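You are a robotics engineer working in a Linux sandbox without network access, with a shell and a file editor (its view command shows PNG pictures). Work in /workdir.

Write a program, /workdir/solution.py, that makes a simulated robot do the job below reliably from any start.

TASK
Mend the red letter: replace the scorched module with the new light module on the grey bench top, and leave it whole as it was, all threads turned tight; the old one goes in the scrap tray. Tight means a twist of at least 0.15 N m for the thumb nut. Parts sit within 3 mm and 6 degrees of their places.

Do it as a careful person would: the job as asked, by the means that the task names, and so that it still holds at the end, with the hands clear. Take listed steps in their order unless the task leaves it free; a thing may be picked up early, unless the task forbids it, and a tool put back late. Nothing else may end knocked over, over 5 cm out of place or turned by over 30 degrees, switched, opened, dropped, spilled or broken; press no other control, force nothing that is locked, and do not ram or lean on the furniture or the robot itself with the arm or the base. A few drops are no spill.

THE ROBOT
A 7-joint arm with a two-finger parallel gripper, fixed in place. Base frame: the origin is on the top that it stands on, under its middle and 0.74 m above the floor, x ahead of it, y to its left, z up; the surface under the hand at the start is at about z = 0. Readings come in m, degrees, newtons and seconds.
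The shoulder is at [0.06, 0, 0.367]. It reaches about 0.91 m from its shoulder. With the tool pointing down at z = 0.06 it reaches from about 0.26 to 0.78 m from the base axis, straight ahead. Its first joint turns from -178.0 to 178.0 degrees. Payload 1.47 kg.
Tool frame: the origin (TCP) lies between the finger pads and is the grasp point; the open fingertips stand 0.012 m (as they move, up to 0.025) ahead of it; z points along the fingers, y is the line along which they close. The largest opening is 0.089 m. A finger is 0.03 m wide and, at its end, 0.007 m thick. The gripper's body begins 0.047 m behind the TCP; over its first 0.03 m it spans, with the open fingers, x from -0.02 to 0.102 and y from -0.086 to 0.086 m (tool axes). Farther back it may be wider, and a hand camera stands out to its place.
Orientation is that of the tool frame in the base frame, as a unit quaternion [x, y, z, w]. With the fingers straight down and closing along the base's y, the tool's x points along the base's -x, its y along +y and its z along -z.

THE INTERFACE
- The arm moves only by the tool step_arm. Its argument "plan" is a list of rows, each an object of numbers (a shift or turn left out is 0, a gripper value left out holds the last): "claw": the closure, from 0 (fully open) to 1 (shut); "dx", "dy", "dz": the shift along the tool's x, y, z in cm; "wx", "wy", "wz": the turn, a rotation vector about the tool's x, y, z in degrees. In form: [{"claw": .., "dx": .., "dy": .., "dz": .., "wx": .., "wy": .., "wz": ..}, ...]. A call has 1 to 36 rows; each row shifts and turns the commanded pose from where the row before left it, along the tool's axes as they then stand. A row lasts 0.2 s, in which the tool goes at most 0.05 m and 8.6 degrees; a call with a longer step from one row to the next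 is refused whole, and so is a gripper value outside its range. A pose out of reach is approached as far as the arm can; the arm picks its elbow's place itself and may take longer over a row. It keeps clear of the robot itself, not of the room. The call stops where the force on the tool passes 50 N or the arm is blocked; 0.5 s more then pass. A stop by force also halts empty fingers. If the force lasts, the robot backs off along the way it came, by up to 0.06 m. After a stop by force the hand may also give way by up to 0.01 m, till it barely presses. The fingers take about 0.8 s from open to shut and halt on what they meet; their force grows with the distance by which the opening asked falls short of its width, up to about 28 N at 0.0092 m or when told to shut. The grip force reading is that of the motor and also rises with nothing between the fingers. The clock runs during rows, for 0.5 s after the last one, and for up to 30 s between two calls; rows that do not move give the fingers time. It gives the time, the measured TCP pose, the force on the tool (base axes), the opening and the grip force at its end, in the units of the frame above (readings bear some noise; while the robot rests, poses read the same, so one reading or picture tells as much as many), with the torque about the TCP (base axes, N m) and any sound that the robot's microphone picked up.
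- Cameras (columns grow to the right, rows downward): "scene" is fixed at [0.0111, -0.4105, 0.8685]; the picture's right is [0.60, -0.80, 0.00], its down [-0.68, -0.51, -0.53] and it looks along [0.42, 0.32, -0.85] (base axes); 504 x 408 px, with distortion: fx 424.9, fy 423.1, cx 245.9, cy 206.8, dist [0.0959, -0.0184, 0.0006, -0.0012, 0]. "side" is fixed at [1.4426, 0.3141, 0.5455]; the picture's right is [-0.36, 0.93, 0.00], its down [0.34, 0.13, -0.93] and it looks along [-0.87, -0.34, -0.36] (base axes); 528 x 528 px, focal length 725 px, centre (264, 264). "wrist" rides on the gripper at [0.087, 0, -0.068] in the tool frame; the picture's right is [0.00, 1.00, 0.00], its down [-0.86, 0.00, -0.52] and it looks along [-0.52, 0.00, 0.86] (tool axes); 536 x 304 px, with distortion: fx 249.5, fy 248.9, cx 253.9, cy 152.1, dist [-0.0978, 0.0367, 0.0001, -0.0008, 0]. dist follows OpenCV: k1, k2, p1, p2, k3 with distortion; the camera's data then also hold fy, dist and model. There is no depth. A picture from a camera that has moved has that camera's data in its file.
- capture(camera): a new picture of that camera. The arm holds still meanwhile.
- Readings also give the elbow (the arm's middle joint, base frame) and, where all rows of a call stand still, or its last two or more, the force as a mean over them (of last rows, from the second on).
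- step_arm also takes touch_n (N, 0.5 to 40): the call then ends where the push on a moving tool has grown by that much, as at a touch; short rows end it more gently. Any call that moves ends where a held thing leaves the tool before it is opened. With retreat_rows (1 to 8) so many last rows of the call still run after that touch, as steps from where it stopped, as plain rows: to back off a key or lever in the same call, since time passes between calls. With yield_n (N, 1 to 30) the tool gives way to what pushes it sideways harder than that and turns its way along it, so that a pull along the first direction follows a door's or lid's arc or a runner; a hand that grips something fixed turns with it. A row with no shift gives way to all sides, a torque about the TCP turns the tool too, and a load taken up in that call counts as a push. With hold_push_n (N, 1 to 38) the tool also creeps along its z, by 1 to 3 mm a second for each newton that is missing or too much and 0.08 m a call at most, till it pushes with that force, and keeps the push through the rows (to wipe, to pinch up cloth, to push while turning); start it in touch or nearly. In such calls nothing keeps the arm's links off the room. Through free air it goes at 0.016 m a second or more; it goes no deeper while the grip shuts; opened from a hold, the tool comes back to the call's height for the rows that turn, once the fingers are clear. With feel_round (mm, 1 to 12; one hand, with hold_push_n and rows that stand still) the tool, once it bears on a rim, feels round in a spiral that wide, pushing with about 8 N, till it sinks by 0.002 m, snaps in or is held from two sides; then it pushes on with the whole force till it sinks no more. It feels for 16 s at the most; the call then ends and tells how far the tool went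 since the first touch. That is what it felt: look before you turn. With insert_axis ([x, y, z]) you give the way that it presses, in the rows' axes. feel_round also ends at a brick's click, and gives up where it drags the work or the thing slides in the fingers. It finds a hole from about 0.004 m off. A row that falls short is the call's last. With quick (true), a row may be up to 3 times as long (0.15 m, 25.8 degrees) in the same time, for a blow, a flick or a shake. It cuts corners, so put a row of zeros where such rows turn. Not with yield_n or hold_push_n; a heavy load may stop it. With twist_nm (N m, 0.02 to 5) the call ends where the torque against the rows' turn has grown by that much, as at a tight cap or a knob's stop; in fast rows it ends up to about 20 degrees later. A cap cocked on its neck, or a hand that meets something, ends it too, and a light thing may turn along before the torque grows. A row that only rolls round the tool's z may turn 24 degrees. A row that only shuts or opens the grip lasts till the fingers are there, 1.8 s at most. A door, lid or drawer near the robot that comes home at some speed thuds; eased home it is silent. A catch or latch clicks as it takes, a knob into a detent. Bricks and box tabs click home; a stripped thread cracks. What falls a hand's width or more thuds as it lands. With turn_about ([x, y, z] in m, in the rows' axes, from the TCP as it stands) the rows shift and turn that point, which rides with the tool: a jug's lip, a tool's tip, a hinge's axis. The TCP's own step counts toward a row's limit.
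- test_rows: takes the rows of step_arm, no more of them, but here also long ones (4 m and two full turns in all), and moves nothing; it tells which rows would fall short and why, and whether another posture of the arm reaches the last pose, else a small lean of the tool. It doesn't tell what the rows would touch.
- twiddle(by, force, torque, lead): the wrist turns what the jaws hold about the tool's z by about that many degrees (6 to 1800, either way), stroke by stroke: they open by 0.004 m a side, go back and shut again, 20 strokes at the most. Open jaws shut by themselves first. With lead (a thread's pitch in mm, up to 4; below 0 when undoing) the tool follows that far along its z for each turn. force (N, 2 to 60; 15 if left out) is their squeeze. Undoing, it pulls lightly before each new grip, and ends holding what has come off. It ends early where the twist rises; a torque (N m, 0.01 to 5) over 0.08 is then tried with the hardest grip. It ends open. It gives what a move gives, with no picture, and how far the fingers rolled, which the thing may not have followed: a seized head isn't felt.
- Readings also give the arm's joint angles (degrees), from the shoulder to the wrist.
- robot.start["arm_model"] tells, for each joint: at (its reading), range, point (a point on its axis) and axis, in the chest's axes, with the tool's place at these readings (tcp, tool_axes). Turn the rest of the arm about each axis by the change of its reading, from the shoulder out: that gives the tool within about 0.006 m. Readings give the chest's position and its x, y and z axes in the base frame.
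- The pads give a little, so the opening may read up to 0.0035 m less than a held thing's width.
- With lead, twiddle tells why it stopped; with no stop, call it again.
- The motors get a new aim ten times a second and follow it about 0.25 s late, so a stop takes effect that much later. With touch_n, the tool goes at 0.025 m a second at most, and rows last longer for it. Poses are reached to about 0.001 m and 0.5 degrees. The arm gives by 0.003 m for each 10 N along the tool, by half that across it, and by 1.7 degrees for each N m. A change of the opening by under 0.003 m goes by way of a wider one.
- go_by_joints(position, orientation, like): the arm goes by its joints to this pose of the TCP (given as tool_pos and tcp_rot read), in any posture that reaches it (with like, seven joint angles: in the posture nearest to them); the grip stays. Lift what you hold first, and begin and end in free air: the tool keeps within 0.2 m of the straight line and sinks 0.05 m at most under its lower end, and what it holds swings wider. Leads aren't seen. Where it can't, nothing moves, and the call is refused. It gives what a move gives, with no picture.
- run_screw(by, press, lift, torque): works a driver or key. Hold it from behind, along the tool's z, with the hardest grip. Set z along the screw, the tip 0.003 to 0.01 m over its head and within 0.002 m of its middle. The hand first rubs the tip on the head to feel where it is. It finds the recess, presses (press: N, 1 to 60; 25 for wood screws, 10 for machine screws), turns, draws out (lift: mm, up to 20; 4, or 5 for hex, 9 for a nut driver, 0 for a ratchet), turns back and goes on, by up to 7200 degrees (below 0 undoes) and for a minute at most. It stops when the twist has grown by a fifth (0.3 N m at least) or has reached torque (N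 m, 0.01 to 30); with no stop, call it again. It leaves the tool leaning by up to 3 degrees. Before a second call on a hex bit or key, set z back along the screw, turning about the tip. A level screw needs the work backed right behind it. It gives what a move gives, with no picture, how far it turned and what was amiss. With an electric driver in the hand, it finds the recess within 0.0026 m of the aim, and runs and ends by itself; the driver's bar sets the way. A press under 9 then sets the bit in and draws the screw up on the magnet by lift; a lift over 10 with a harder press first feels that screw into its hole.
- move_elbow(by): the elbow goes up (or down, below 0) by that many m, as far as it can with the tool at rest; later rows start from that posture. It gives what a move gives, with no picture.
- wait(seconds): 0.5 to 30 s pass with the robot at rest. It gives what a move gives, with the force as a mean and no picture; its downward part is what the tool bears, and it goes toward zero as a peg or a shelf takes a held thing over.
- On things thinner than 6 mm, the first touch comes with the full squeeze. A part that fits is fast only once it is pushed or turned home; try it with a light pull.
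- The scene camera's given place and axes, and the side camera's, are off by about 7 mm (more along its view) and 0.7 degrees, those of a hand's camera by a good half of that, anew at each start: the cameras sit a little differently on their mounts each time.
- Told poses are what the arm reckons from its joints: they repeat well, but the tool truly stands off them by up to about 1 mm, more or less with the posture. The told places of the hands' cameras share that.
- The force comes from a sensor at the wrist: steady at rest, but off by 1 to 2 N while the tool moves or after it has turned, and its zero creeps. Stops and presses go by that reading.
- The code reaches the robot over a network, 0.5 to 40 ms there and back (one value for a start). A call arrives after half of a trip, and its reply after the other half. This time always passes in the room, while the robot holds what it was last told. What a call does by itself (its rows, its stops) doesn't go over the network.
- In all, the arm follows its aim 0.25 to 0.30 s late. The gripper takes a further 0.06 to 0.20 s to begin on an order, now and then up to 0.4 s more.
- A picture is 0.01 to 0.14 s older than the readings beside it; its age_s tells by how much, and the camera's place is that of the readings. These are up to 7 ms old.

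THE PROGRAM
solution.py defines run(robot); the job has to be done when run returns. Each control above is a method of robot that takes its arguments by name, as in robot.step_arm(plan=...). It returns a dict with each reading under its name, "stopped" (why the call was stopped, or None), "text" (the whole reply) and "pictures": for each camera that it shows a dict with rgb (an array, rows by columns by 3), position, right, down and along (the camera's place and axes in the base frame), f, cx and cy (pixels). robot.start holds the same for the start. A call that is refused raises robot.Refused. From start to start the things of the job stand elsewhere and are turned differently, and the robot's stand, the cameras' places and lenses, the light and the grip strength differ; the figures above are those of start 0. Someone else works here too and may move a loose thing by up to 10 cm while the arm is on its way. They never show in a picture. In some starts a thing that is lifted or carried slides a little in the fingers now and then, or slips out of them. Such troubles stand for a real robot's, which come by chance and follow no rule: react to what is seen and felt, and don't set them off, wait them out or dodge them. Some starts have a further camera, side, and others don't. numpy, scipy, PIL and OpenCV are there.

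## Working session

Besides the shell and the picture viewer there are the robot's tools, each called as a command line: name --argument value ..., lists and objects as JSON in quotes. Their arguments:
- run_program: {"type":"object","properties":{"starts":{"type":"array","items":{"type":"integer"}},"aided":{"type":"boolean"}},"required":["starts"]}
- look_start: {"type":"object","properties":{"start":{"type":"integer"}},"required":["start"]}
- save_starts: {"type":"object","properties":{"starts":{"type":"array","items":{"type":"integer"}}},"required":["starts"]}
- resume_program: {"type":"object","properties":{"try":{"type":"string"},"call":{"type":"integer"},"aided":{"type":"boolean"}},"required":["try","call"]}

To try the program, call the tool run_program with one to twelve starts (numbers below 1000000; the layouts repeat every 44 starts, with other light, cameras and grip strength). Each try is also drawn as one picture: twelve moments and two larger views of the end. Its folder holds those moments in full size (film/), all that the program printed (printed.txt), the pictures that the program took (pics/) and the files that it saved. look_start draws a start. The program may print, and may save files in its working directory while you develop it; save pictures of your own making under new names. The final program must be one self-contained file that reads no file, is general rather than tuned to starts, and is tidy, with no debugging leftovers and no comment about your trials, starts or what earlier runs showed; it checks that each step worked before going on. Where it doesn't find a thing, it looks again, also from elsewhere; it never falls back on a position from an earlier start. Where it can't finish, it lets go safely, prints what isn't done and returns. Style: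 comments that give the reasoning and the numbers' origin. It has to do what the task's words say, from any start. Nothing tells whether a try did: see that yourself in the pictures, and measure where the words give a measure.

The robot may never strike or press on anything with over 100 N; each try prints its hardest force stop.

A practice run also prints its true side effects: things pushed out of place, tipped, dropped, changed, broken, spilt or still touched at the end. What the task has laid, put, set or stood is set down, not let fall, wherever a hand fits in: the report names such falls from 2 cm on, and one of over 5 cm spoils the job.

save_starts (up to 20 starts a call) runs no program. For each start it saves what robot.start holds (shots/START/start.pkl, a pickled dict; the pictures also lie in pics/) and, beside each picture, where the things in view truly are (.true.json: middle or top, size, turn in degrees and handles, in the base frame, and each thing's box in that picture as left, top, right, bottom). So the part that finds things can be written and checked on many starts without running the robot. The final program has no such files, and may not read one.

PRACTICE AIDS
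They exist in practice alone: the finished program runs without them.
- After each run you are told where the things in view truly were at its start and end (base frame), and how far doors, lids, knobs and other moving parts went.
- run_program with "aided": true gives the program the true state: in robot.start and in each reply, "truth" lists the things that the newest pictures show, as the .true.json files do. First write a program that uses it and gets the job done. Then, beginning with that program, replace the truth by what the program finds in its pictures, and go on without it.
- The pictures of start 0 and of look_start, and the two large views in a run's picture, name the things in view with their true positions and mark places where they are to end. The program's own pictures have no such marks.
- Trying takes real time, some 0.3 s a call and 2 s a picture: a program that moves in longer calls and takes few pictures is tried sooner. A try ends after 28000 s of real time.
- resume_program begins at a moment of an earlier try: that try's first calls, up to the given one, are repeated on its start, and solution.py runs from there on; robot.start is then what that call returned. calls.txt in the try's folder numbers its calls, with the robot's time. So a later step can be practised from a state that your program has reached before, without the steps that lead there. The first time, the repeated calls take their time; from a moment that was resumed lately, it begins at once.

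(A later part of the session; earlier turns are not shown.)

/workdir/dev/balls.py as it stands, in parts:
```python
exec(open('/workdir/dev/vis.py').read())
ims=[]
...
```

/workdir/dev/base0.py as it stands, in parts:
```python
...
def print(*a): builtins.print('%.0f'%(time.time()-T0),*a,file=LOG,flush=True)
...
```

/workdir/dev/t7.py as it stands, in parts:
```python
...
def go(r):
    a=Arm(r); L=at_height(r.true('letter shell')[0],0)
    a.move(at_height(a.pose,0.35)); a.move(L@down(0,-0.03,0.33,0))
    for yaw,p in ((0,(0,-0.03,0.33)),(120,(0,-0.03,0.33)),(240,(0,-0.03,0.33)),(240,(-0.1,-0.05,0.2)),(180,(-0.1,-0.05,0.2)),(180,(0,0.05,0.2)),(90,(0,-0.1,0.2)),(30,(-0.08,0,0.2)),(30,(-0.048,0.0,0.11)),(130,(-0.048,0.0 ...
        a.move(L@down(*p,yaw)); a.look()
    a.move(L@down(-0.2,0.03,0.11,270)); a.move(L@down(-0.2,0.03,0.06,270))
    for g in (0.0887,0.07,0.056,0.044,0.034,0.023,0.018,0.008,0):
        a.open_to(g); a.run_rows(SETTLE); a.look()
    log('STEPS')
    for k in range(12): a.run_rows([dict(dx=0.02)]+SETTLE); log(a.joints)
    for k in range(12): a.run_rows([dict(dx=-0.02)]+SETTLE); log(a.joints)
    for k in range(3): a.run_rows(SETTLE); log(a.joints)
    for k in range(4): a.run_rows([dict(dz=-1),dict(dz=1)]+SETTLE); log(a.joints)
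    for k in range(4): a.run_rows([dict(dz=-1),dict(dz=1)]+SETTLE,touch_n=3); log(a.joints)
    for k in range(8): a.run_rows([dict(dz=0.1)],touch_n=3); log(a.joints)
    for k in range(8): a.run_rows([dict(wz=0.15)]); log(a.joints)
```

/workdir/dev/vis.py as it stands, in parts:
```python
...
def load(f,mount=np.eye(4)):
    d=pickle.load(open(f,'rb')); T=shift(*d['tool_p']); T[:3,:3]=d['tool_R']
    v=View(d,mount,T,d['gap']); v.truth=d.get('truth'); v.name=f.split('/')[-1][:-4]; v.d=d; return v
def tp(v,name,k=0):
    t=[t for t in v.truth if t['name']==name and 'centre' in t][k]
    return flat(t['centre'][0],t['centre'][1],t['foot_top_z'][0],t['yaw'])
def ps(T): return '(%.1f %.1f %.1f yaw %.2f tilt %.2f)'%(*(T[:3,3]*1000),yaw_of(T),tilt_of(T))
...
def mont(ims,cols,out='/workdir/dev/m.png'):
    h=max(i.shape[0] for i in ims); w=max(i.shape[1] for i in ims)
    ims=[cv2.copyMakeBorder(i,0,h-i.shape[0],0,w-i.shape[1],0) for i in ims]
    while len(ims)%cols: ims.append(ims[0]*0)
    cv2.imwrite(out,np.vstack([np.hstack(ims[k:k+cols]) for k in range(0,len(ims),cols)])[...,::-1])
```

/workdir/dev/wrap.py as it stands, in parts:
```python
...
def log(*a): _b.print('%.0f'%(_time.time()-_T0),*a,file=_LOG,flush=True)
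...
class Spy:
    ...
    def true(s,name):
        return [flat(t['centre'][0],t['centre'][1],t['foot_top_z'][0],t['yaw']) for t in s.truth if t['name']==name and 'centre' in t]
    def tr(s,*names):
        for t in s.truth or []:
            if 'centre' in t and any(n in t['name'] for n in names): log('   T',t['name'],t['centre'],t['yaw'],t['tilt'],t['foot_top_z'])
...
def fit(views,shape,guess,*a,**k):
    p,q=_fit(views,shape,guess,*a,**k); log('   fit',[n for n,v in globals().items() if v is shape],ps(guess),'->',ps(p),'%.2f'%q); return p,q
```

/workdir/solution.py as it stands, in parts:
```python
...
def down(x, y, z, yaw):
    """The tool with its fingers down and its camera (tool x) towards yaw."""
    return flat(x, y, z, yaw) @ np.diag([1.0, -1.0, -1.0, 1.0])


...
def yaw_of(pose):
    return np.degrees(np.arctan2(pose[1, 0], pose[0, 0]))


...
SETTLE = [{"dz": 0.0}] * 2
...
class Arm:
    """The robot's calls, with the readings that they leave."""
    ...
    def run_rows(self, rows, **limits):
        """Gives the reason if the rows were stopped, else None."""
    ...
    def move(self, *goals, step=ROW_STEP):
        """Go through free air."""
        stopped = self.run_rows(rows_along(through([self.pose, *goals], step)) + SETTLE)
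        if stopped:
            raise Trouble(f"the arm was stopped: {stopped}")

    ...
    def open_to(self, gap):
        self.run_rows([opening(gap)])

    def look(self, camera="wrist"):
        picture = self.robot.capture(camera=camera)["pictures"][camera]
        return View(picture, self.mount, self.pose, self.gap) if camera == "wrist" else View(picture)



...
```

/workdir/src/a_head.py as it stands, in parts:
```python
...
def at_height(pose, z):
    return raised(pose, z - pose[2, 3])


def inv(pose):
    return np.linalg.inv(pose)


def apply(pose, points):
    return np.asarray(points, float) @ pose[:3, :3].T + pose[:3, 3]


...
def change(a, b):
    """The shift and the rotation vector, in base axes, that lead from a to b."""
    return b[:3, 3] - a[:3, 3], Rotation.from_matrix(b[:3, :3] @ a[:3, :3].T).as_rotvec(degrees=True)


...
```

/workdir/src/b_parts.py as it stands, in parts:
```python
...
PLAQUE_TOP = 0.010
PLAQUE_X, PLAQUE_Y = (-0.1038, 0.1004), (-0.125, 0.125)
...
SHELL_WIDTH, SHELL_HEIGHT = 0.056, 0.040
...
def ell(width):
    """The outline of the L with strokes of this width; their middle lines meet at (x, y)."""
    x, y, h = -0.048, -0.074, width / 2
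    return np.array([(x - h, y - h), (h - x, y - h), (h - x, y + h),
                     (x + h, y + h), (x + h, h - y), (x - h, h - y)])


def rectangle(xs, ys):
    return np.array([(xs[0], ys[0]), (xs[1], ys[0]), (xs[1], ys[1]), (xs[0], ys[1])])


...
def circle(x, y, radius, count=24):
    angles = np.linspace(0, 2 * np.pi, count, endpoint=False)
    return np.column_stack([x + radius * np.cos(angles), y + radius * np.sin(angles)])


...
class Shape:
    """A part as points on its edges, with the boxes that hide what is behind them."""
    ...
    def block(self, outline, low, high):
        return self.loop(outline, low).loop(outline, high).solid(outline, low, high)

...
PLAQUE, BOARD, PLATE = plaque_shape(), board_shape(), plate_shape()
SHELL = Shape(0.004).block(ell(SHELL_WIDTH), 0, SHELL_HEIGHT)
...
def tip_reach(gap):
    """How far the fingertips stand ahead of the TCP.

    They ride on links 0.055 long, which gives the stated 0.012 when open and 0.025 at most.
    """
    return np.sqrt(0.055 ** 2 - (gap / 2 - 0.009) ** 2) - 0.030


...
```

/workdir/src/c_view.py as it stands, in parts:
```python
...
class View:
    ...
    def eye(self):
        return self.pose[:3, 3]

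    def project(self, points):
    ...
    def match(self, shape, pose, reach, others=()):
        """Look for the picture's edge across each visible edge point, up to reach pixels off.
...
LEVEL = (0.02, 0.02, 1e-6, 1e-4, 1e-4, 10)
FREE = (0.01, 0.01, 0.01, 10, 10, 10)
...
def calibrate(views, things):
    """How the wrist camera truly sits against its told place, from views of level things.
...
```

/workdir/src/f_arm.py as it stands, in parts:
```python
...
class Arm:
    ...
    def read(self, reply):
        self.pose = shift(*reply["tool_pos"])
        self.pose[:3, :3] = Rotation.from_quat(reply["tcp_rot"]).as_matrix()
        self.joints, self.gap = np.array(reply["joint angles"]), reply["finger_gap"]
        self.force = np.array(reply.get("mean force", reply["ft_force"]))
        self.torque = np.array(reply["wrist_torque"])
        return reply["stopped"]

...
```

```bash
cd /workdir && sed -n '/STEPS/,$p' runs/011_start18/log.txt | tail -n +2 | sed -e 's/ F \[.*//' -e 's/^[0-9]* //' -e 's/step.* t[0-9]* (/(/' | paste - - 
```

```text
#56 (505.4 -344.8 59.7 y90.4 t0.4)	[ -46.6   42.4    9.4  104.7  -12.    33.9 -120. ]
#57 (505.4 -344.8 59.6 y90.4 t0.4)	[ -46.6   42.4    9.4  104.7  -12.    33.9 -120. ]
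#58 (505.4 -344.8 59.7 y90.4 t0.4)	[ -46.6   42.4    9.4  104.7  -12.    33.9 -120. ]
#59 (505.4 -344.8 59.7 y90.4 t0.4)	[ -46.6   42.4    9.4  104.7  -12.    33.9 -120. ]
#60 (505.9 -343.4 60.0 y90.4 t0.4)	[ -46.5   42.3    9.4  104.8  -12.    33.8 -119.9]
#61 (505.8 -343.4 59.9 y90.4 t0.4)	[ -46.5   42.3    9.4  104.8  -12.    33.8 -119.9]
#62 (505.8 -343.5 59.9 y90.4 t0.4)	[ -46.5   42.3    9.4  104.8  -12.    33.8 -119.9]
#63 (505.8 -343.4 59.9 y90.4 t0.4)	[ -46.5   42.3    9.4  104.8  -12.    33.8 -119.9]
#64 (505.8 -343.4 59.9 y90.4 t0.4)	[ -46.5   42.3    9.4  104.8  -12.    33.8 -119.9]
#65 (505.8 -343.4 59.9 y90.4 t0.4)	[ -46.5   42.3    9.4  104.8  -12.    33.8 -119.9]
#66 (505.4 -342.6 59.9 y90.4 t0.4)	[ -46.5   42.2    9.4  105.1  -12.    33.7 -119.8]
#67 (505.4 -342.6 59.8 y90.4 t0.4)	[ -46.5   42.2    9.4  105.1  -12.    33.7 -119.8]
#68 (505.4 -342.6 59.8 y90.4 t0.4)	[ -46.5   42.2    9.4  105.1  -12.    33.7 -119.8]
#69 (505.4 -342.6 59.8 y90.4 t0.4)	[ -46.5   42.2    9.4  105.1  -12.    33.7 -119.8]
#70 (505.7 -343.4 59.6 y90.4 t0.4)	[ -46.5   42.3    9.4  104.8  -12.    33.8 -119.9]
#71 (505.7 -343.5 59.7 y90.4 t0.4)	[ -46.5   42.3    9.4  104.8  -12.    33.8 -119.9]
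#72 (505.7 -343.5 59.7 y90.4 t0.4)	[ -46.5   42.3    9.4  104.8  -12.    33.8 -119.9]
#73 (505.7 -343.4 59.7 y90.4 t0.4)	[ -46.5   42.3    9.4  104.8  -12.    33.8 -119.9]
#74 (505.7 -343.5 59.7 y90.4 t0.4)	[ -46.5   42.3    9.4  104.8  -12.    33.8 -119.9]
#75 (505.7 -343.5 59.7 y90.4 t0.4)	[ -46.5   42.3    9.4  104.8  -12.    33.8 -119.9]
#76 (505.8 -344.8 59.6 y90.4 t0.4)	[ -46.6   42.4    9.4  104.7  -12.    33.9 -120. ]
#77 (505.8 -344.8 59.7 y90.4 t0.4)	[ -46.6   42.4    9.4  104.7  -12.    33.9 -120. ]
#78 (505.8 -344.8 59.7 y90.4 t0.4)	[ -46.6   42.4    9.4  104.7  -12.    33.9 -120. ]
#79 (505.8 -344.8 59.7 y90.4 t0.4)	[ -46.6   42.4    9.4  104.7  -12.    33.9 -120. ]
#80 (505.8 -344.8 59.7 y90.4 t0.4)	[ -46.6   42.4    9.4  104.7  -12.    33.9 -120. ]
#81 (505.8 -344.8 59.7 y90.4 t0.4)	[ -46.6   42.4    9.4  104.7  -12.    33.9 -120. ]
#82 (505.8 -344.8 59.7 y90.4 t0.4)	[ -46.6   42.4    9.4  104.7  -12.    33.9 -120. ]
#83 (505.6 -344.6 60.6 y90.4 t0.4)	[ -46.6   42.3    9.5  104.7  -12.    34.  -120. ]
#84 (505.8 -344.8 60.1 y90.4 t0.4)	[ -46.6   42.4    9.5  104.6  -12.1   34.  -120. ]
#85 (505.3 -345.1 59.6 y90.4 t0.4)	[ -46.7   42.4    9.5  104.6  -12.1   33.9 -120. ]
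#86 (505.6 -344.6 59.9 y90.4 t0.4)	[ -46.7   42.4    9.5  104.7  -12.2   33.9 -119.9]
#87 (505.5 -345.3 59.9 y90.4 t0.4)	[ -46.8   42.4    9.6  104.6  -12.2   34.  -119.9]
#88 (505.3 -344.6 60.4 y90.4 t0.4)	[ -46.8   42.3    9.6  104.7  -12.2   34.  -119.8]
#89 (505.5 -344.7 59.9 y90.4 t0.4)	[ -46.8   42.4    9.6  104.6  -12.3   34.  -119.8]
#90 (505.5 -345.3 60.0 y90.4 t0.4)	[ -46.9   42.4    9.7  104.6  -12.3   34.  -119.8]
#91 (505.6 -344.9 58.6 y90.4 t0.4)	[ -46.8   42.6    9.7  104.6  -12.3   33.9 -119.8]
#92 (505.6 -345.2 57.8 y90.4 t0.4)	[ -46.8   42.7    9.6  104.5  -12.4   33.8 -119.8]
#93 (505.5 -345.3 56.5 y90.4 t0.4)	[ -46.8   42.9    9.6  104.5  -12.4   33.7 -119.8]
#94 (505.5 -345.3 55.5 y90.4 t0.4)	[ -46.8   43.     9.6  104.4  -12.4   33.6 -119.8]
#95 (505.5 -345.2 54.5 y90.4 t0.4)	[ -46.8   43.1    9.5  104.4  -12.5   33.5 -119.7]
#96 (505.7 -345.3 54.3 y90.4 t0.4)	[ -46.8   43.2    9.5  104.4  -12.5   33.4 -119.7]
#97 (505.6 -345.3 53.6 y90.4 t0.4)	[ -46.7   43.3    9.5  104.3  -12.5   33.4 -119.7]
#98 (505.5 -345.1 52.5 y90.4 t0.4)	[ -46.7   43.4    9.5  104.3  -12.5   33.2 -119.7]
#99 (505.4 -345.0 52.4 y89.8 t0.4)	[ -46.6   43.4    9.4  104.4  -12.4   33.2 -119.3]
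#100 (505.4 -345.1 52.4 y89.8 t0.4)	[ -46.6   43.4    9.4  104.3  -12.4   33.2 -119.3]
#101 (505.4 -345.1 52.4 y89.8 t0.4)	[ -46.6   43.4    9.4  104.3  -12.4   33.2 -119.3]
#102 (505.4 -345.0 52.4 y89.4 t0.4)	[ -46.5   43.4    9.3  104.3  -12.3   33.2 -118.8]
#103 (505.4 -345.1 52.4 y89.4 t0.4)	[ -46.5   43.4    9.3  104.3  -12.3   33.2 -118.9]
#104 (505.4 -345.1 52.4 y89.4 t0.4)	[ -46.5   43.4    9.3  104.3  -12.3   33.2 -118.9]
#105 (505.4 -345.1 52.4 y89.4 t0.4)	[ -46.5   43.4    9.3  104.3  -12.3   33.2 -118.9]
#106 (505.4 -345.0 52.4 y88.9 t0.4)	[ -46.4   43.4    9.2  104.3  -12.2   33.2 -118.4]
```

```bash
cd /workdir && cat > dev/q2.py <<'E'
exec(open('/workdir/dev/vis.py').read())
for D in ('runs/011_start18','runs/011_start14','runs/011_start42'):
    allv=[load(f) for f in sorted(glob.glob(D+'/s_*.pkl'))]; vs=allv[:12]
    g=tp(vs[0],'letter shell')
    M,(sh,pl)=calibrate(vs[:8],[(SHELL,g),(PLAQUE,at_height(g,0))]); print(D,M[:3,3]*1e3,change(np.eye(4),M)[1],ps(sh),ps(pl))
    for v in vs: v.told=v.told@M; v.pose=v.told
    M2,(sh,pl)=calibrate(vs,[(SHELL,sh),(PLAQUE,pl)]); M=M@M2; print(D,M[:3,3]*1e3,change(np.eye(4),M)[1],ps(sh),ps(pl))
    ALL=Shape(0.004).block(ell(SHELL_WIDTH),0.01,0.05).block(rectangle(PLAQUE_X,PLAQUE_Y),0,PLAQUE_TOP)
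    for v in vs:
        a,q=fit([v],ALL,pl,LEVEL,4); b,q2=fit([v],ALL,a,FREE,3); m=v.match(ALL,b,2)[2]
        print(v.name,ps(v.tool),'|',ps(inv(pl)@a),'%.2f'%q,ps(inv(pl)@b),'%.2f'%q2,'%.2f'%np.nanmedian(abs(m)),v.d.get('age_s'))
    pickle.dump(M,open(D+'/mount.pkl','wb'))
print({k:x for k,x in v.d.items() if k not in('rgb','truth')})
E
python dev/q2.py
```

```text
runs/011_start18 [ 1.35 -8.29 -4.34] [-0.26  0.05  0.07] (306.8 -315.4 10.0 yaw 179.99 tilt 0.00) (306.7 -315.4 -0.0 yaw -179.94 tilt 0.00)
runs/011_start18 [ 1.14 -8.28 -4.24] [-0.26  0.08  0.11] (306.7 -315.5 10.0 yaw 179.95 tilt 0.00) (306.7 -315.4 -0.0 yaw -179.96 tilt 0.00)
s_0004 (306.0 -285.6 329.7 yaw -180.00 tilt 179.84) | (-0.2 0.0 -0.0 yaw -0.10 tilt 0.00) 0.92 (-0.4 0.0 -0.5 yaw -0.11 tilt 0.14) 0.92 0.17 0.12
s_0006 (306.3 -285.8 330.0 yaw -60.10 tilt 179.77) | (-0.3 -0.1 0.0 yaw -0.09 tilt 0.00) 1.00 (-0.4 0.2 0.6 yaw -0.08 tilt 0.24) 1.00 0.13 0.113
s_0008 (306.3 -285.1 329.8 yaw 60.10 tilt 179.74) | (-0.3 0.3 -0.0 yaw -0.07 tilt 0.00) 0.97 (-0.3 0.1 0.1 yaw -0.08 tilt 0.31) 0.95 0.11 0.106
s_0010 (406.0 -264.3 199.7 yaw 60.10 tilt 179.74) | (-0.3 -0.1 -0.0 yaw -0.06 tilt 0.00) 0.90 (0.0 -0.0 -0.8 yaw -0.05 tilt 0.08) 0.88 0.25 0.1
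s_0012 (406.6 -265.5 200.4 yaw -0.11 tilt 180.00) | (0.3 0.2 -0.0 yaw 0.02 tilt 0.00) 0.98 (1.0 0.1 -1.3 yaw 0.01 tilt 0.13) 0.99 0.26 0.103
s_0014 (305.3 -364.7 200.1 yaw -0.11 tilt 180.00) | (-0.1 -0.2 -0.0 yaw -0.11 tilt 0.00) 0.96 (0.1 -0.3 -0.5 yaw -0.17 tilt 0.25) 0.96 0.14 0.097
s_0016 (306.2 -215.3 200.1 yaw -89.84 tilt 179.74) | (-0.0 0.2 0.0 yaw -0.00 tilt 0.00) 1.00 (0.0 0.3 0.6 yaw -0.01 tilt 0.26) 1.00 0.22 0.1
s_0018 (386.1 -314.8 200.1 yaw -150.09 tilt 179.84) | (-0.1 0.2 0.0 yaw 0.01 tilt 0.00) 1.00 (-0.2 0.1 -0.1 yaw 0.02 tilt 0.40) 0.99 0.18 0.094
s_0020 (353.6 -315.7 110.1 yaw -149.98 tilt 179.89) | (0.2 0.0 0.0 yaw 0.03 tilt 0.00) 0.94 (0.1 0.0 0.1 yaw 0.04 tilt 0.35) 0.94 0.12 0.12
s_0022 (354.4 -313.9 109.9 yaw -50.05 tilt 179.89) | (0.0 0.1 -0.0 yaw -0.10 tilt 0.00) 0.94 (0.1 0.2 -0.1 yaw -0.14 tilt 0.25) 0.94 0.19 0.1
s_0024 (306.0 -241.5 109.9 yaw 20.15 tilt 179.77) | (0.0 0.4 -0.0 yaw -0.08 tilt 0.00) 0.85 (-0.0 0.4 -0.2 yaw -0.08 tilt 0.08) 0.88 0.18 0.094
s_0026 (354.4 -314.9 109.4 yaw 89.92 tilt 179.74) | (0.1 0.2 -0.0 yaw -0.08 tilt 0.00) 0.92 (0.1 0.2 -0.4 yaw -0.11 tilt 0.20) 0.96 0.18 0.121
runs/011_start14 [-0.8   0.22 -2.88] [ 0.21 -0.18  0.37] (306.4 -316.2 10.0 yaw -179.91 tilt 0.00) (306.2 -316.3 -0.0 yaw -179.86 tilt 0.00)
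runs/011_start14 [-0.94  0.5  -2.77] [ 0.26 -0.17  0.4 ] (306.4 -316.1 10.0 yaw -179.94 tilt 0.00) (306.4 -316.2 -0.0 yaw -179.89 tilt 0.00)
s_0004 (306.4 -284.9 329.8 yaw -179.89 tilt 179.84) | (0.2 0.4 -0.0 yaw -0.04 tilt 0.00) 0.93 (0.2 0.4 -0.3 yaw -0.06 tilt 0.19) 0.94 0.20 0.038
s_0006 (306.1 -285.5 330.4 yaw -60.51 tilt 179.53) | (0.3 0.2 0.0 yaw -0.11 tilt 0.00) 1.00 (0.1 0.6 1.1 yaw 0.00 tilt 0.50) 1.00 0.13 0.049
s_0008 (305.6 -285.3 330.3 yaw 60.10 tilt 179.74) | (-0.1 0.2 0.0 yaw -0.04 tilt 0.00) 1.00 (-0.1 0.1 0.5 yaw -0.06 tilt 0.20) 1.00 0.12 0.05
s_0010 (406.3 -264.4 199.6 yaw 60.10 tilt 179.89) | (-0.1 0.0 -0.0 yaw -0.02 tilt 0.00) 0.91 (-0.0 0.0 -0.2 yaw -0.02 tilt 0.02) 0.90 0.23 0.029
s_0012 (405.6 -265.5 200.6 yaw 0.23 tilt 179.77) | (0.2 -0.1 -0.0 yaw -0.03 tilt 0.00) 0.99 (0.8 -0.1 -1.2 yaw 0.04 tilt 0.31) 0.98 0.25 0.031
s_0014 (305.8 -364.4 201.1 yaw -0.23 tilt 179.54) | (-0.0 -0.3 -0.0 yaw -0.06 tilt 0.00) 0.96 (0.0 -0.3 -0.3 yaw -0.10 tilt 0.17) 0.96 0.10 0.033
s_0016 (305.9 -215.0 199.7 yaw -90.00 tilt 179.89) | (0.2 -0.1 0.0 yaw -0.17 tilt 0.00) 1.00 (0.2 0.2 0.9 yaw -0.17 tilt 0.39) 1.00 0.19 0.034
s_0018 (385.9 -315.1 199.6 yaw -149.87 tilt 179.74) | (0.0 -0.1 0.0 yaw 0.03 tilt 0.00) 1.00 (0.0 -0.0 0.0 yaw 0.04 tilt 0.07) 0.99 0.16 0.036
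s_0020 (354.1 -315.3 110.1 yaw -149.87 tilt 179.64) | (0.1 -0.2 -0.0 yaw -0.00 tilt 0.00) 0.98 (0.0 -0.5 -0.2 yaw 0.06 tilt 0.16) 0.95 0.12 0.039
s_0022 (354.4 -315.8 110.3 yaw -50.41 tilt 179.66) | (-0.1 -0.4 -0.0 yaw -0.09 tilt 0.00) 0.97 (-0.1 -0.5 -0.2 yaw -0.11 tilt 0.12) 0.96 0.18 0.04
s_0024 (305.8 -240.4 109.9 yaw 19.92 tilt 179.89) | (-0.1 -0.0 0.0 yaw -0.06 tilt 0.00) 0.77 (-0.1 0.0 0.1 yaw -0.06 tilt 0.08) 0.78 0.22 0.041
s_0026 (353.8 -314.6 110.2 yaw 90.16 tilt 179.84) | (0.1 0.2 0.0 yaw -0.05 tilt 0.00) 0.97 (0.1 0.1 0.1 yaw -0.06 tilt 0.11) 0.97 0.17 0.053
runs/011_start42 [-2.62  4.5  -0.07] [-0.12 -0.01 -0.08] (306.4 -266.3 10.0 yaw 179.99 tilt 0.00) (306.3 -266.3 -0.0 yaw -179.91 tilt 0.00)
runs/011_start42 [-2.67  4.94  0.03] [-0.05 -0.02 -0.03] (306.3 -266.1 10.0 yaw 179.94 tilt 0.00) (306.3 -266.0 -0.0 yaw -179.97 tilt 0.00)
s_0004 (306.6 -234.9 330.5 yaw 180.00 tilt 180.00) | (-0.2 0.2 -0.0 yaw -0.08 tilt 0.00) 0.93 (-0.2 0.2 -0.2 yaw -0.10 tilt 0.23) 0.93 0.27 0.017
s_0006 (306.4 -235.2 330.0 yaw -59.90 tilt 179.84) | (-0.2 0.7 0.0 yaw -0.09 tilt 0.00) 1.00 (-0.4 0.9 1.0 yaw 0.05 tilt 0.63) 0.99 0.20 0.019
s_0008 (306.4 -234.9 329.8 yaw 59.75 tilt 179.89) | (-0.0 0.2 0.0 yaw 0.02 tilt 0.00) 1.00 (-0.1 0.0 0.9 yaw -0.04 tilt 0.37) 1.00 0.15 0.031
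s_0010 (406.5 -214.6 200.3 yaw 59.90 tilt 179.84) | (-0.0 0.0 -0.0 yaw -0.03 tilt 0.00) 0.87 (0.0 0.0 -0.1 yaw -0.03 tilt 0.05) 0.85 0.28 0.022
s_0012 (405.4 -214.8 200.0 yaw 0.23 tilt 179.53) | (0.6 0.3 -0.0 yaw 0.00 tilt 0.00) 0.94 (0.9 0.2 -1.0 yaw 0.05 tilt 0.30) 0.97 0.27 0.018
s_0014 (305.8 -315.4 200.6 yaw -0.11 tilt 179.84) | (0.1 0.1 -0.0 yaw -0.16 tilt 0.00) 0.86 (0.3 0.0 -0.6 yaw -0.26 tilt 0.30) 0.91 0.22 0.043
s_0016 (305.8 -164.0 199.8 yaw -90.16 tilt 180.00) | (0.0 0.3 0.0 yaw 0.02 tilt 0.00) 1.00 (0.1 0.5 1.0 yaw -0.00 tilt 0.52) 0.93 0.21 0.041
s_0018 (386.4 -265.7 200.1 yaw -149.87 tilt 179.64) | (-0.1 0.2 -0.0 yaw 0.08 tilt 0.00) 0.91 (-0.1 0.2 0.0 yaw 0.11 tilt 0.25) 0.90 0.26 0.046
s_0020 (354.1 -265.0 110.0 yaw -149.84 tilt 179.77) | (0.2 -0.3 -0.0 yaw 0.03 tilt 0.00) 0.94 (0.1 -0.5 -0.1 yaw 0.06 tilt 0.23) 0.94 0.16 0.037
s_0022 (354.6 -265.2 110.2 yaw -50.05 tilt 180.00) | (-0.2 0.2 -0.0 yaw -0.08 tilt 0.00) 0.87 (-0.2 -0.0 -0.4 yaw -0.12 tilt 0.12) 0.91 0.24 0.036
s_0024 (305.6 -191.1 109.2 yaw 20.04 tilt 179.89) | (0.0 -0.1 -0.0 yaw -0.08 tilt 0.00) 0.86 (-0.1 -0.1 0.0 yaw -0.07 tilt 0.08) 0.87 0.26 0.023
s_0026 (354.1 -265.2 110.9 yaw 89.84 tilt 179.84) | (0.0 0.1 -0.0 yaw -0.08 tilt 0.00) 0.94 (0.0 -0.1 0.0 yaw -0.10 tilt 0.23) 0.93 0.24 0.019
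{'position': array([ 0.35, -0.18,  0.18]), 'right': array([ 1., -0.,  0.]), 'down': array([-0.  , -0.85,  0.52]), 'along': array([ 0.  , -0.52, -0.85]), 'f': 249.5, 'cx': 253.9, 'cy': 152.1, 'fy': 248.9, 'dist': array([-0.1 ,  0.04,  0.  , -0.  ,  0.  ]), 'model': 'radial', 'age_s': 0.019, 'tool_p': [0.3541, -0.2652, 0.1109], 'tool_R': array([[ 0.,  1.,  0.],
       [ 1., -0., -0.],
       [ 0.,  0., -1.]]), 'gap': 0.0888, 'cam': 'wrist'}
```

```bash
cd /workdir && cat > dev/q3.py <<'E'
exec(open('/workdir/dev/vis.py').read())
ims=[]
for D in ('runs/011_start18','runs/011_start14','runs/011_start42'):
    M=pickle.load(open(D+'/mount.pkl','rb'))
    vs=[load(f,M) for f in sorted(glob.glob(D+'/s_*.pkl'))][12:]
    for v in (vs[3],vs[6]):
        g=v.d['gap']; t=tip_reach(g); sc=4
        im=cv2.resize((255*(v.rgb/255)**0.5).astype(np.uint8),None,fx=sc,fy=sc,interpolation=cv2.INTER_CUBIC)
        for s in (-1,1):
            for x in (-0.015,0.015):
                for y in (0,0.007):
                    for z in (t,t-0.01,t-0.02):
                        p=(v.project(apply(v.tool,[x,s*(g/2+y),z]))+.5)*sc-.5; cv2.circle(im,(int(p[0]),int(p[1])),2,(0,255,0) if x>0 else (255,0,0),-1)
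        ims.append(im[170*sc:,165*sc:365*sc])
mont(ims,2)
E
python dev/q3.py
```

```text
(no output)
```

View /workdir/dev/m.png

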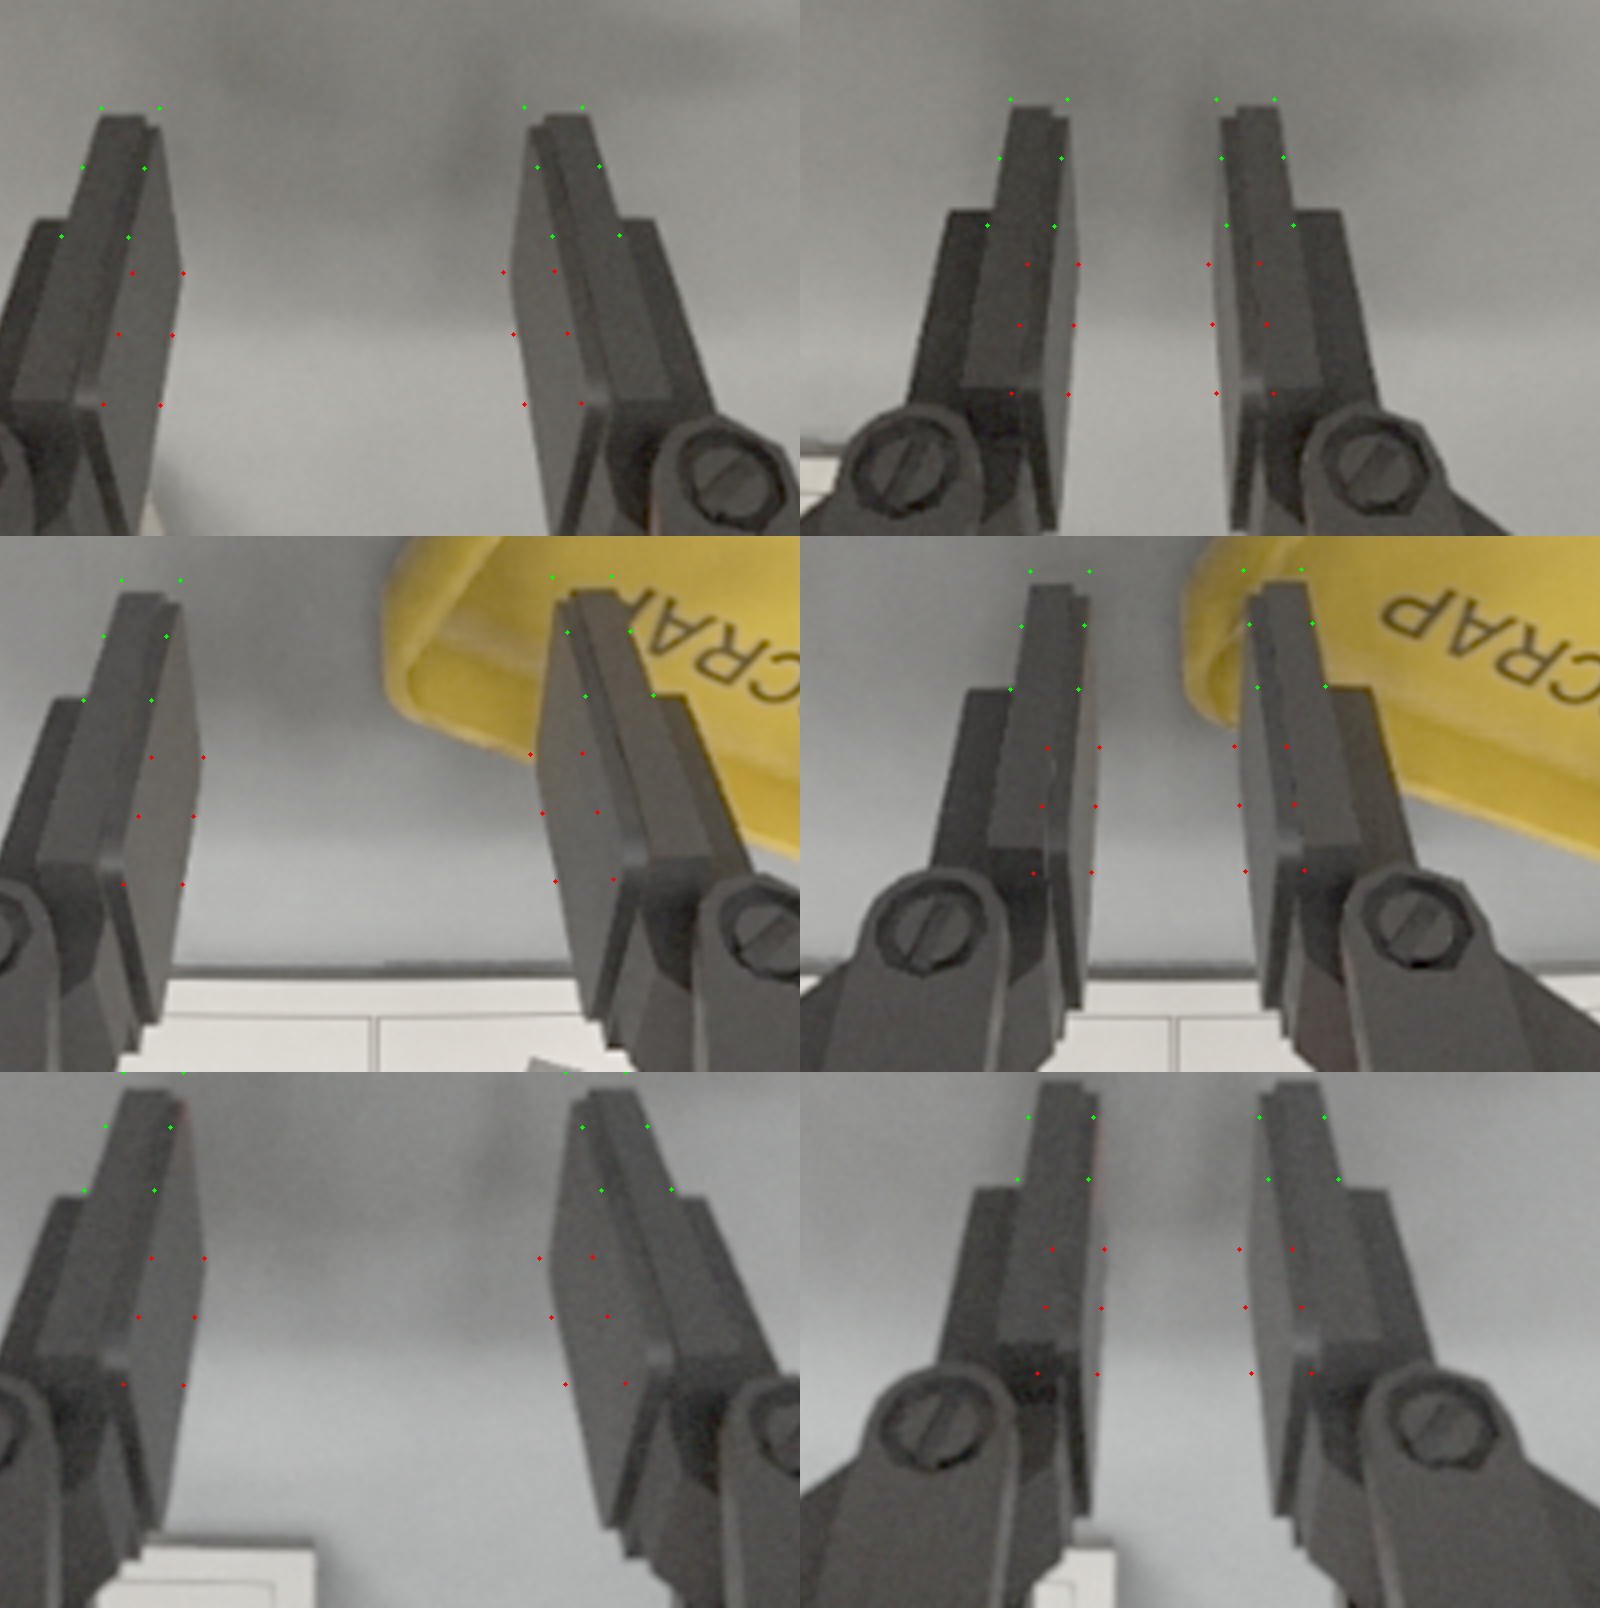

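```bash
cd /workdir && cat > dev/t8.py <<'E'
def run(robot):
    try: go(Spy(robot))
    except Exception: log(_tb.format_exc())
def go(r):
    a=Arm(r); L=at_height(r.true('letter shell')[0],0)
    a.move(at_height(a.pose,0.35)); a.move(L@down(0,-0.03,0.33,0)); a.open_to(0.036)
    a.move(L@down(-0.048,0.0824,0.13,90)); a.move(L@down(-0.048,0.0824,0.078,90)); a.open_to(0); a.run_rows(SETTLE)
    def tw(step,n,stop=9):
        out=[]
        for k in range(n):
            a.run_rows([dict(wz=step)]); out.append((round(yaw_of(a.pose),1),a.torque[2]))
            if abs(a.torque[2])>stop or 'crack' in r.last['text']: break
        log('TW',' '.join('%s:%s'%o for o in out)); a.look(); r.tr('plaque','nut'); log('TXT',r.last['text'][:700] if 'crack' in r.last['text'] else '')
    tw(-1.,6); tw(-4.,14); tw(3.,30,0.22); a.open_to(0.03); a.open_to(0); tw(-1.,6); tw(-4.,10); tw(3.,45,0.9)
    a.open_to(0.03); a.open_to(0); tw(-1.,6); tw(-6.,12)
    a.run_rows([dict(wz=2.)]*36,twist_nm=0.2); log('TW',yaw_of(a.pose),a.torque,r.last['text'][:300]); a.run_rows(SETTLE); log('TW',a.torque); a.look(); r.tr('plaque','nut')
E
cat src/[a-f]_*.py dev/wrap.py dev/t8.py > solution.py
```

```text
(no output)
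```

run_program --starts '[18]' --aided true

```text
start 18: the program ran to its end; ended at 118 s after 151 calls; force stops 0; side effects: letter nut is still touched; picture: runs/012_start18/film.png
truly, at the start (base frame, m): light module middle [0.425, -0.049, 0.008], turned 5.0 degrees; letter shell middle [0.306, -0.315, 0.03], turned -180.0 degrees; thumb nut middle [0.354, -0.397, 0.057], turned 180.0 degrees; thumb nut middle [0.252, -0.241, 0.057], turned 180.0 degrees; scrap tray top [0.589, -0.162, 0.004], turned 146.0 degrees; letter plaque middle [0.308, -0.315, 0.03], turned -180.0 degrees; leaflet middle [0.253, -0.567, 0.133], turned -177.0 degrees; scrap tray middle [0.589, -0.162, 0.013], turned 146.0 degrees
truly, at the end (base frame, m): light module middle [0.425, -0.049, 0.008], turned 5.0 degrees; letter shell middle [0.304, -0.314, 0.03], turned 179.0 degrees; thumb nut middle [0.35, -0.397, 0.057], turned 167.0 degrees; thumb nut middle [0.252, -0.239, 0.057], turned 179.0 degrees; scrap tray top [0.589, -0.162, 0.004], turned 146.0 degrees; letter plaque middle [0.306, -0.314, 0.03], turned 179.0 degrees; leaflet middle [0.253, -0.567, 0.133], turned -177.0 degrees; scrap tray middle [0.589, -0.162, 0.013], turned 146.0 degrees
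```

```bash
cd /workdir && grep -E "TW|T letter|T thumb nut \[0.3|TXT .+|Trace|Error" runs/012_start18/log.txt | cut -c1-900
```

```text
27 TW -89.2:-0.03 -88.2:-0.04 -87.2:-0.05 -86.1:-0.03 -85.2:-0.04 -84.2:-0.01
28    T thumb nut [0.353, -0.397, 0.057] -174.0 0 [0.05, 0.064]
28    T letter plaque [0.307, -0.315, 0.03] 180.0 0 [0.0, 0.059]
60 TW -79.8:0.02 -76.1:0.01 -72.2:0.02 -68.1:0.0 -63.9:0.0 -59.9:0.01 -55.9:0.0 -52.1:0.01 -48.3:0.03 -43.9:-0.01 -40.1:0.01 -36.2:0.02 -32.0:-0.01 -28.1:0.01
61    T thumb nut [0.353, -0.397, 0.057] -118.0 0 [0.05, 0.064]
61    T letter plaque [0.307, -0.315, 0.03] 180.0 0 [0.0, 0.059]
133 TW -31.0:0.05 -34.0:0.05 -36.8:0.01 -40.0:0.04 -43.1:0.04 -45.9:0.03 -48.8:0.03 -52.1:0.02 -54.9:0.04 -57.7:0.04 -61.1:0.03 -64.1:0.04 -66.9:0.03 -70.0:0.03 -73.0:0.04 -75.9:0.03 -79.1:0.04 -82.1:0.06 -84.9:0.07 -88.1:0.08 -90.6:0.1 -93.9:0.13 -96.9:0.13 -99.8:0.2 -102.6:0.21 -105.8:0.16 -109.0:0.13 -112.0:0.06 -114.7:0.14 -117.5:0.19
134    T thumb nut [0.353, -0.397, 0.057] 167.0 0 [0.05, 0.064]
134    T letter plaque [0.307, -0.315, 0.03] 180.0 0 [0.0, 0.059]
157 TW -117.3:-0.19 -116.5:-0.16 -115.2:-0.17 -114.4:-0.13 -113.5:-0.14 -112.0:-0.12
159    T thumb nut [0.353, -0.397, 0.057] 173.0 0 [0.05, 0.064]
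159    T letter plaque [0.307, -0.315, 0.03] 180.0 0 [0.0, 0.059]
187 TW -108.3:-0.07 -104.4:-0.06 -100.2:-0.03 -96.3:-0.03 -92.3:0.02 -88.4:0.02 -83.8:0.01 -80.3:0.01 -76.1:0.02 -72.2:0.01
188    T thumb nut [0.353, -0.397, 0.057] -147.0 0 [0.05, 0.064]
188    T letter plaque [0.307, -0.315, 0.03] 180.0 0 [0.0, 0.059]
313 TW -75.0:0.04 -78.0:0.03 -81.1:0.04 -83.8:0.02 -87.0:0.04 -90.2:0.02 -92.9:0.02 -95.9:0.04 -98.9:0.07 -101.9:0.07 -105.0:0.09 -108.0:0.11 -110.9:0.11 -113.9:0.11 -116.7:0.19 -119.5:0.19 -122.6:0.23 -125.6:0.26 -128.3:0.34 -131.5:0.27 -134.6:0.27 -137.9:0.22 -140.7:0.21 -143.6:0.15 -146.6:0.13 -149.7:0.09 -152.7:0.05 -155.7:0.2 -158.6:0.29 -161.4:0.29 -164.5:0.26 -167.7:0.14 -170.8:0.19 -173.7:0.15 -176.8:0.15 -179.8:0.11 177.1:0.05 174.4:0.16 171.4:0.24 168.6:0.31 165.3:0.29 162.2:0.22 159.5:0.23 156.2:0.2 153.3:0.17
313    T thumb nut [0.35, -0.396, 0.057] 157.0 0 [0.05, 0.064]
313    T letter plaque [0.306, -0.313, 0.03] 179.0 0 [0.0, 0.059]
332 TW 153.3:-0.23 154.6:-0.22 155.3:-0.23 156.3:-0.23 157.6:-0.21 158.4:-0.19
332    T thumb nut [0.351, -0.396, 0.057] 158.0 0 [0.05, 0.064]
332    T letter plaque [0.306, -0.313, 0.03] 179.0 0 [0.0, 0.059]
368 TW 164.6:-0.08 170.9:-0.1 176.4:-0.25 -177.4:-0.22 -171.4:-0.11 -165.2:-0.1 -159.1:-0.04 -152.9:-0.02 -147.2:-0.01 -141.3:-0.01 -135.2:-0.01 -129.0:-0.02
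369    T thumb nut [0.351, -0.398, 0.057] -146.0 0 [0.05, 0.064]
369    T letter plaque [0.306, -0.315, 0.03] 179.0 0 [0.0, 0.059]
404 TW -178.510851777375 [ 0.06 -0.12 -0.12] clock: 117.5
409 TW [ 0.02 -0.14 -0.1 ]
410    T thumb nut [0.35, -0.397, 0.057] 167.0 0 [0.05, 0.064]
410    T letter plaque [0.306, -0.314, 0.03] 179.0 0 [0.0, 0.059]
```

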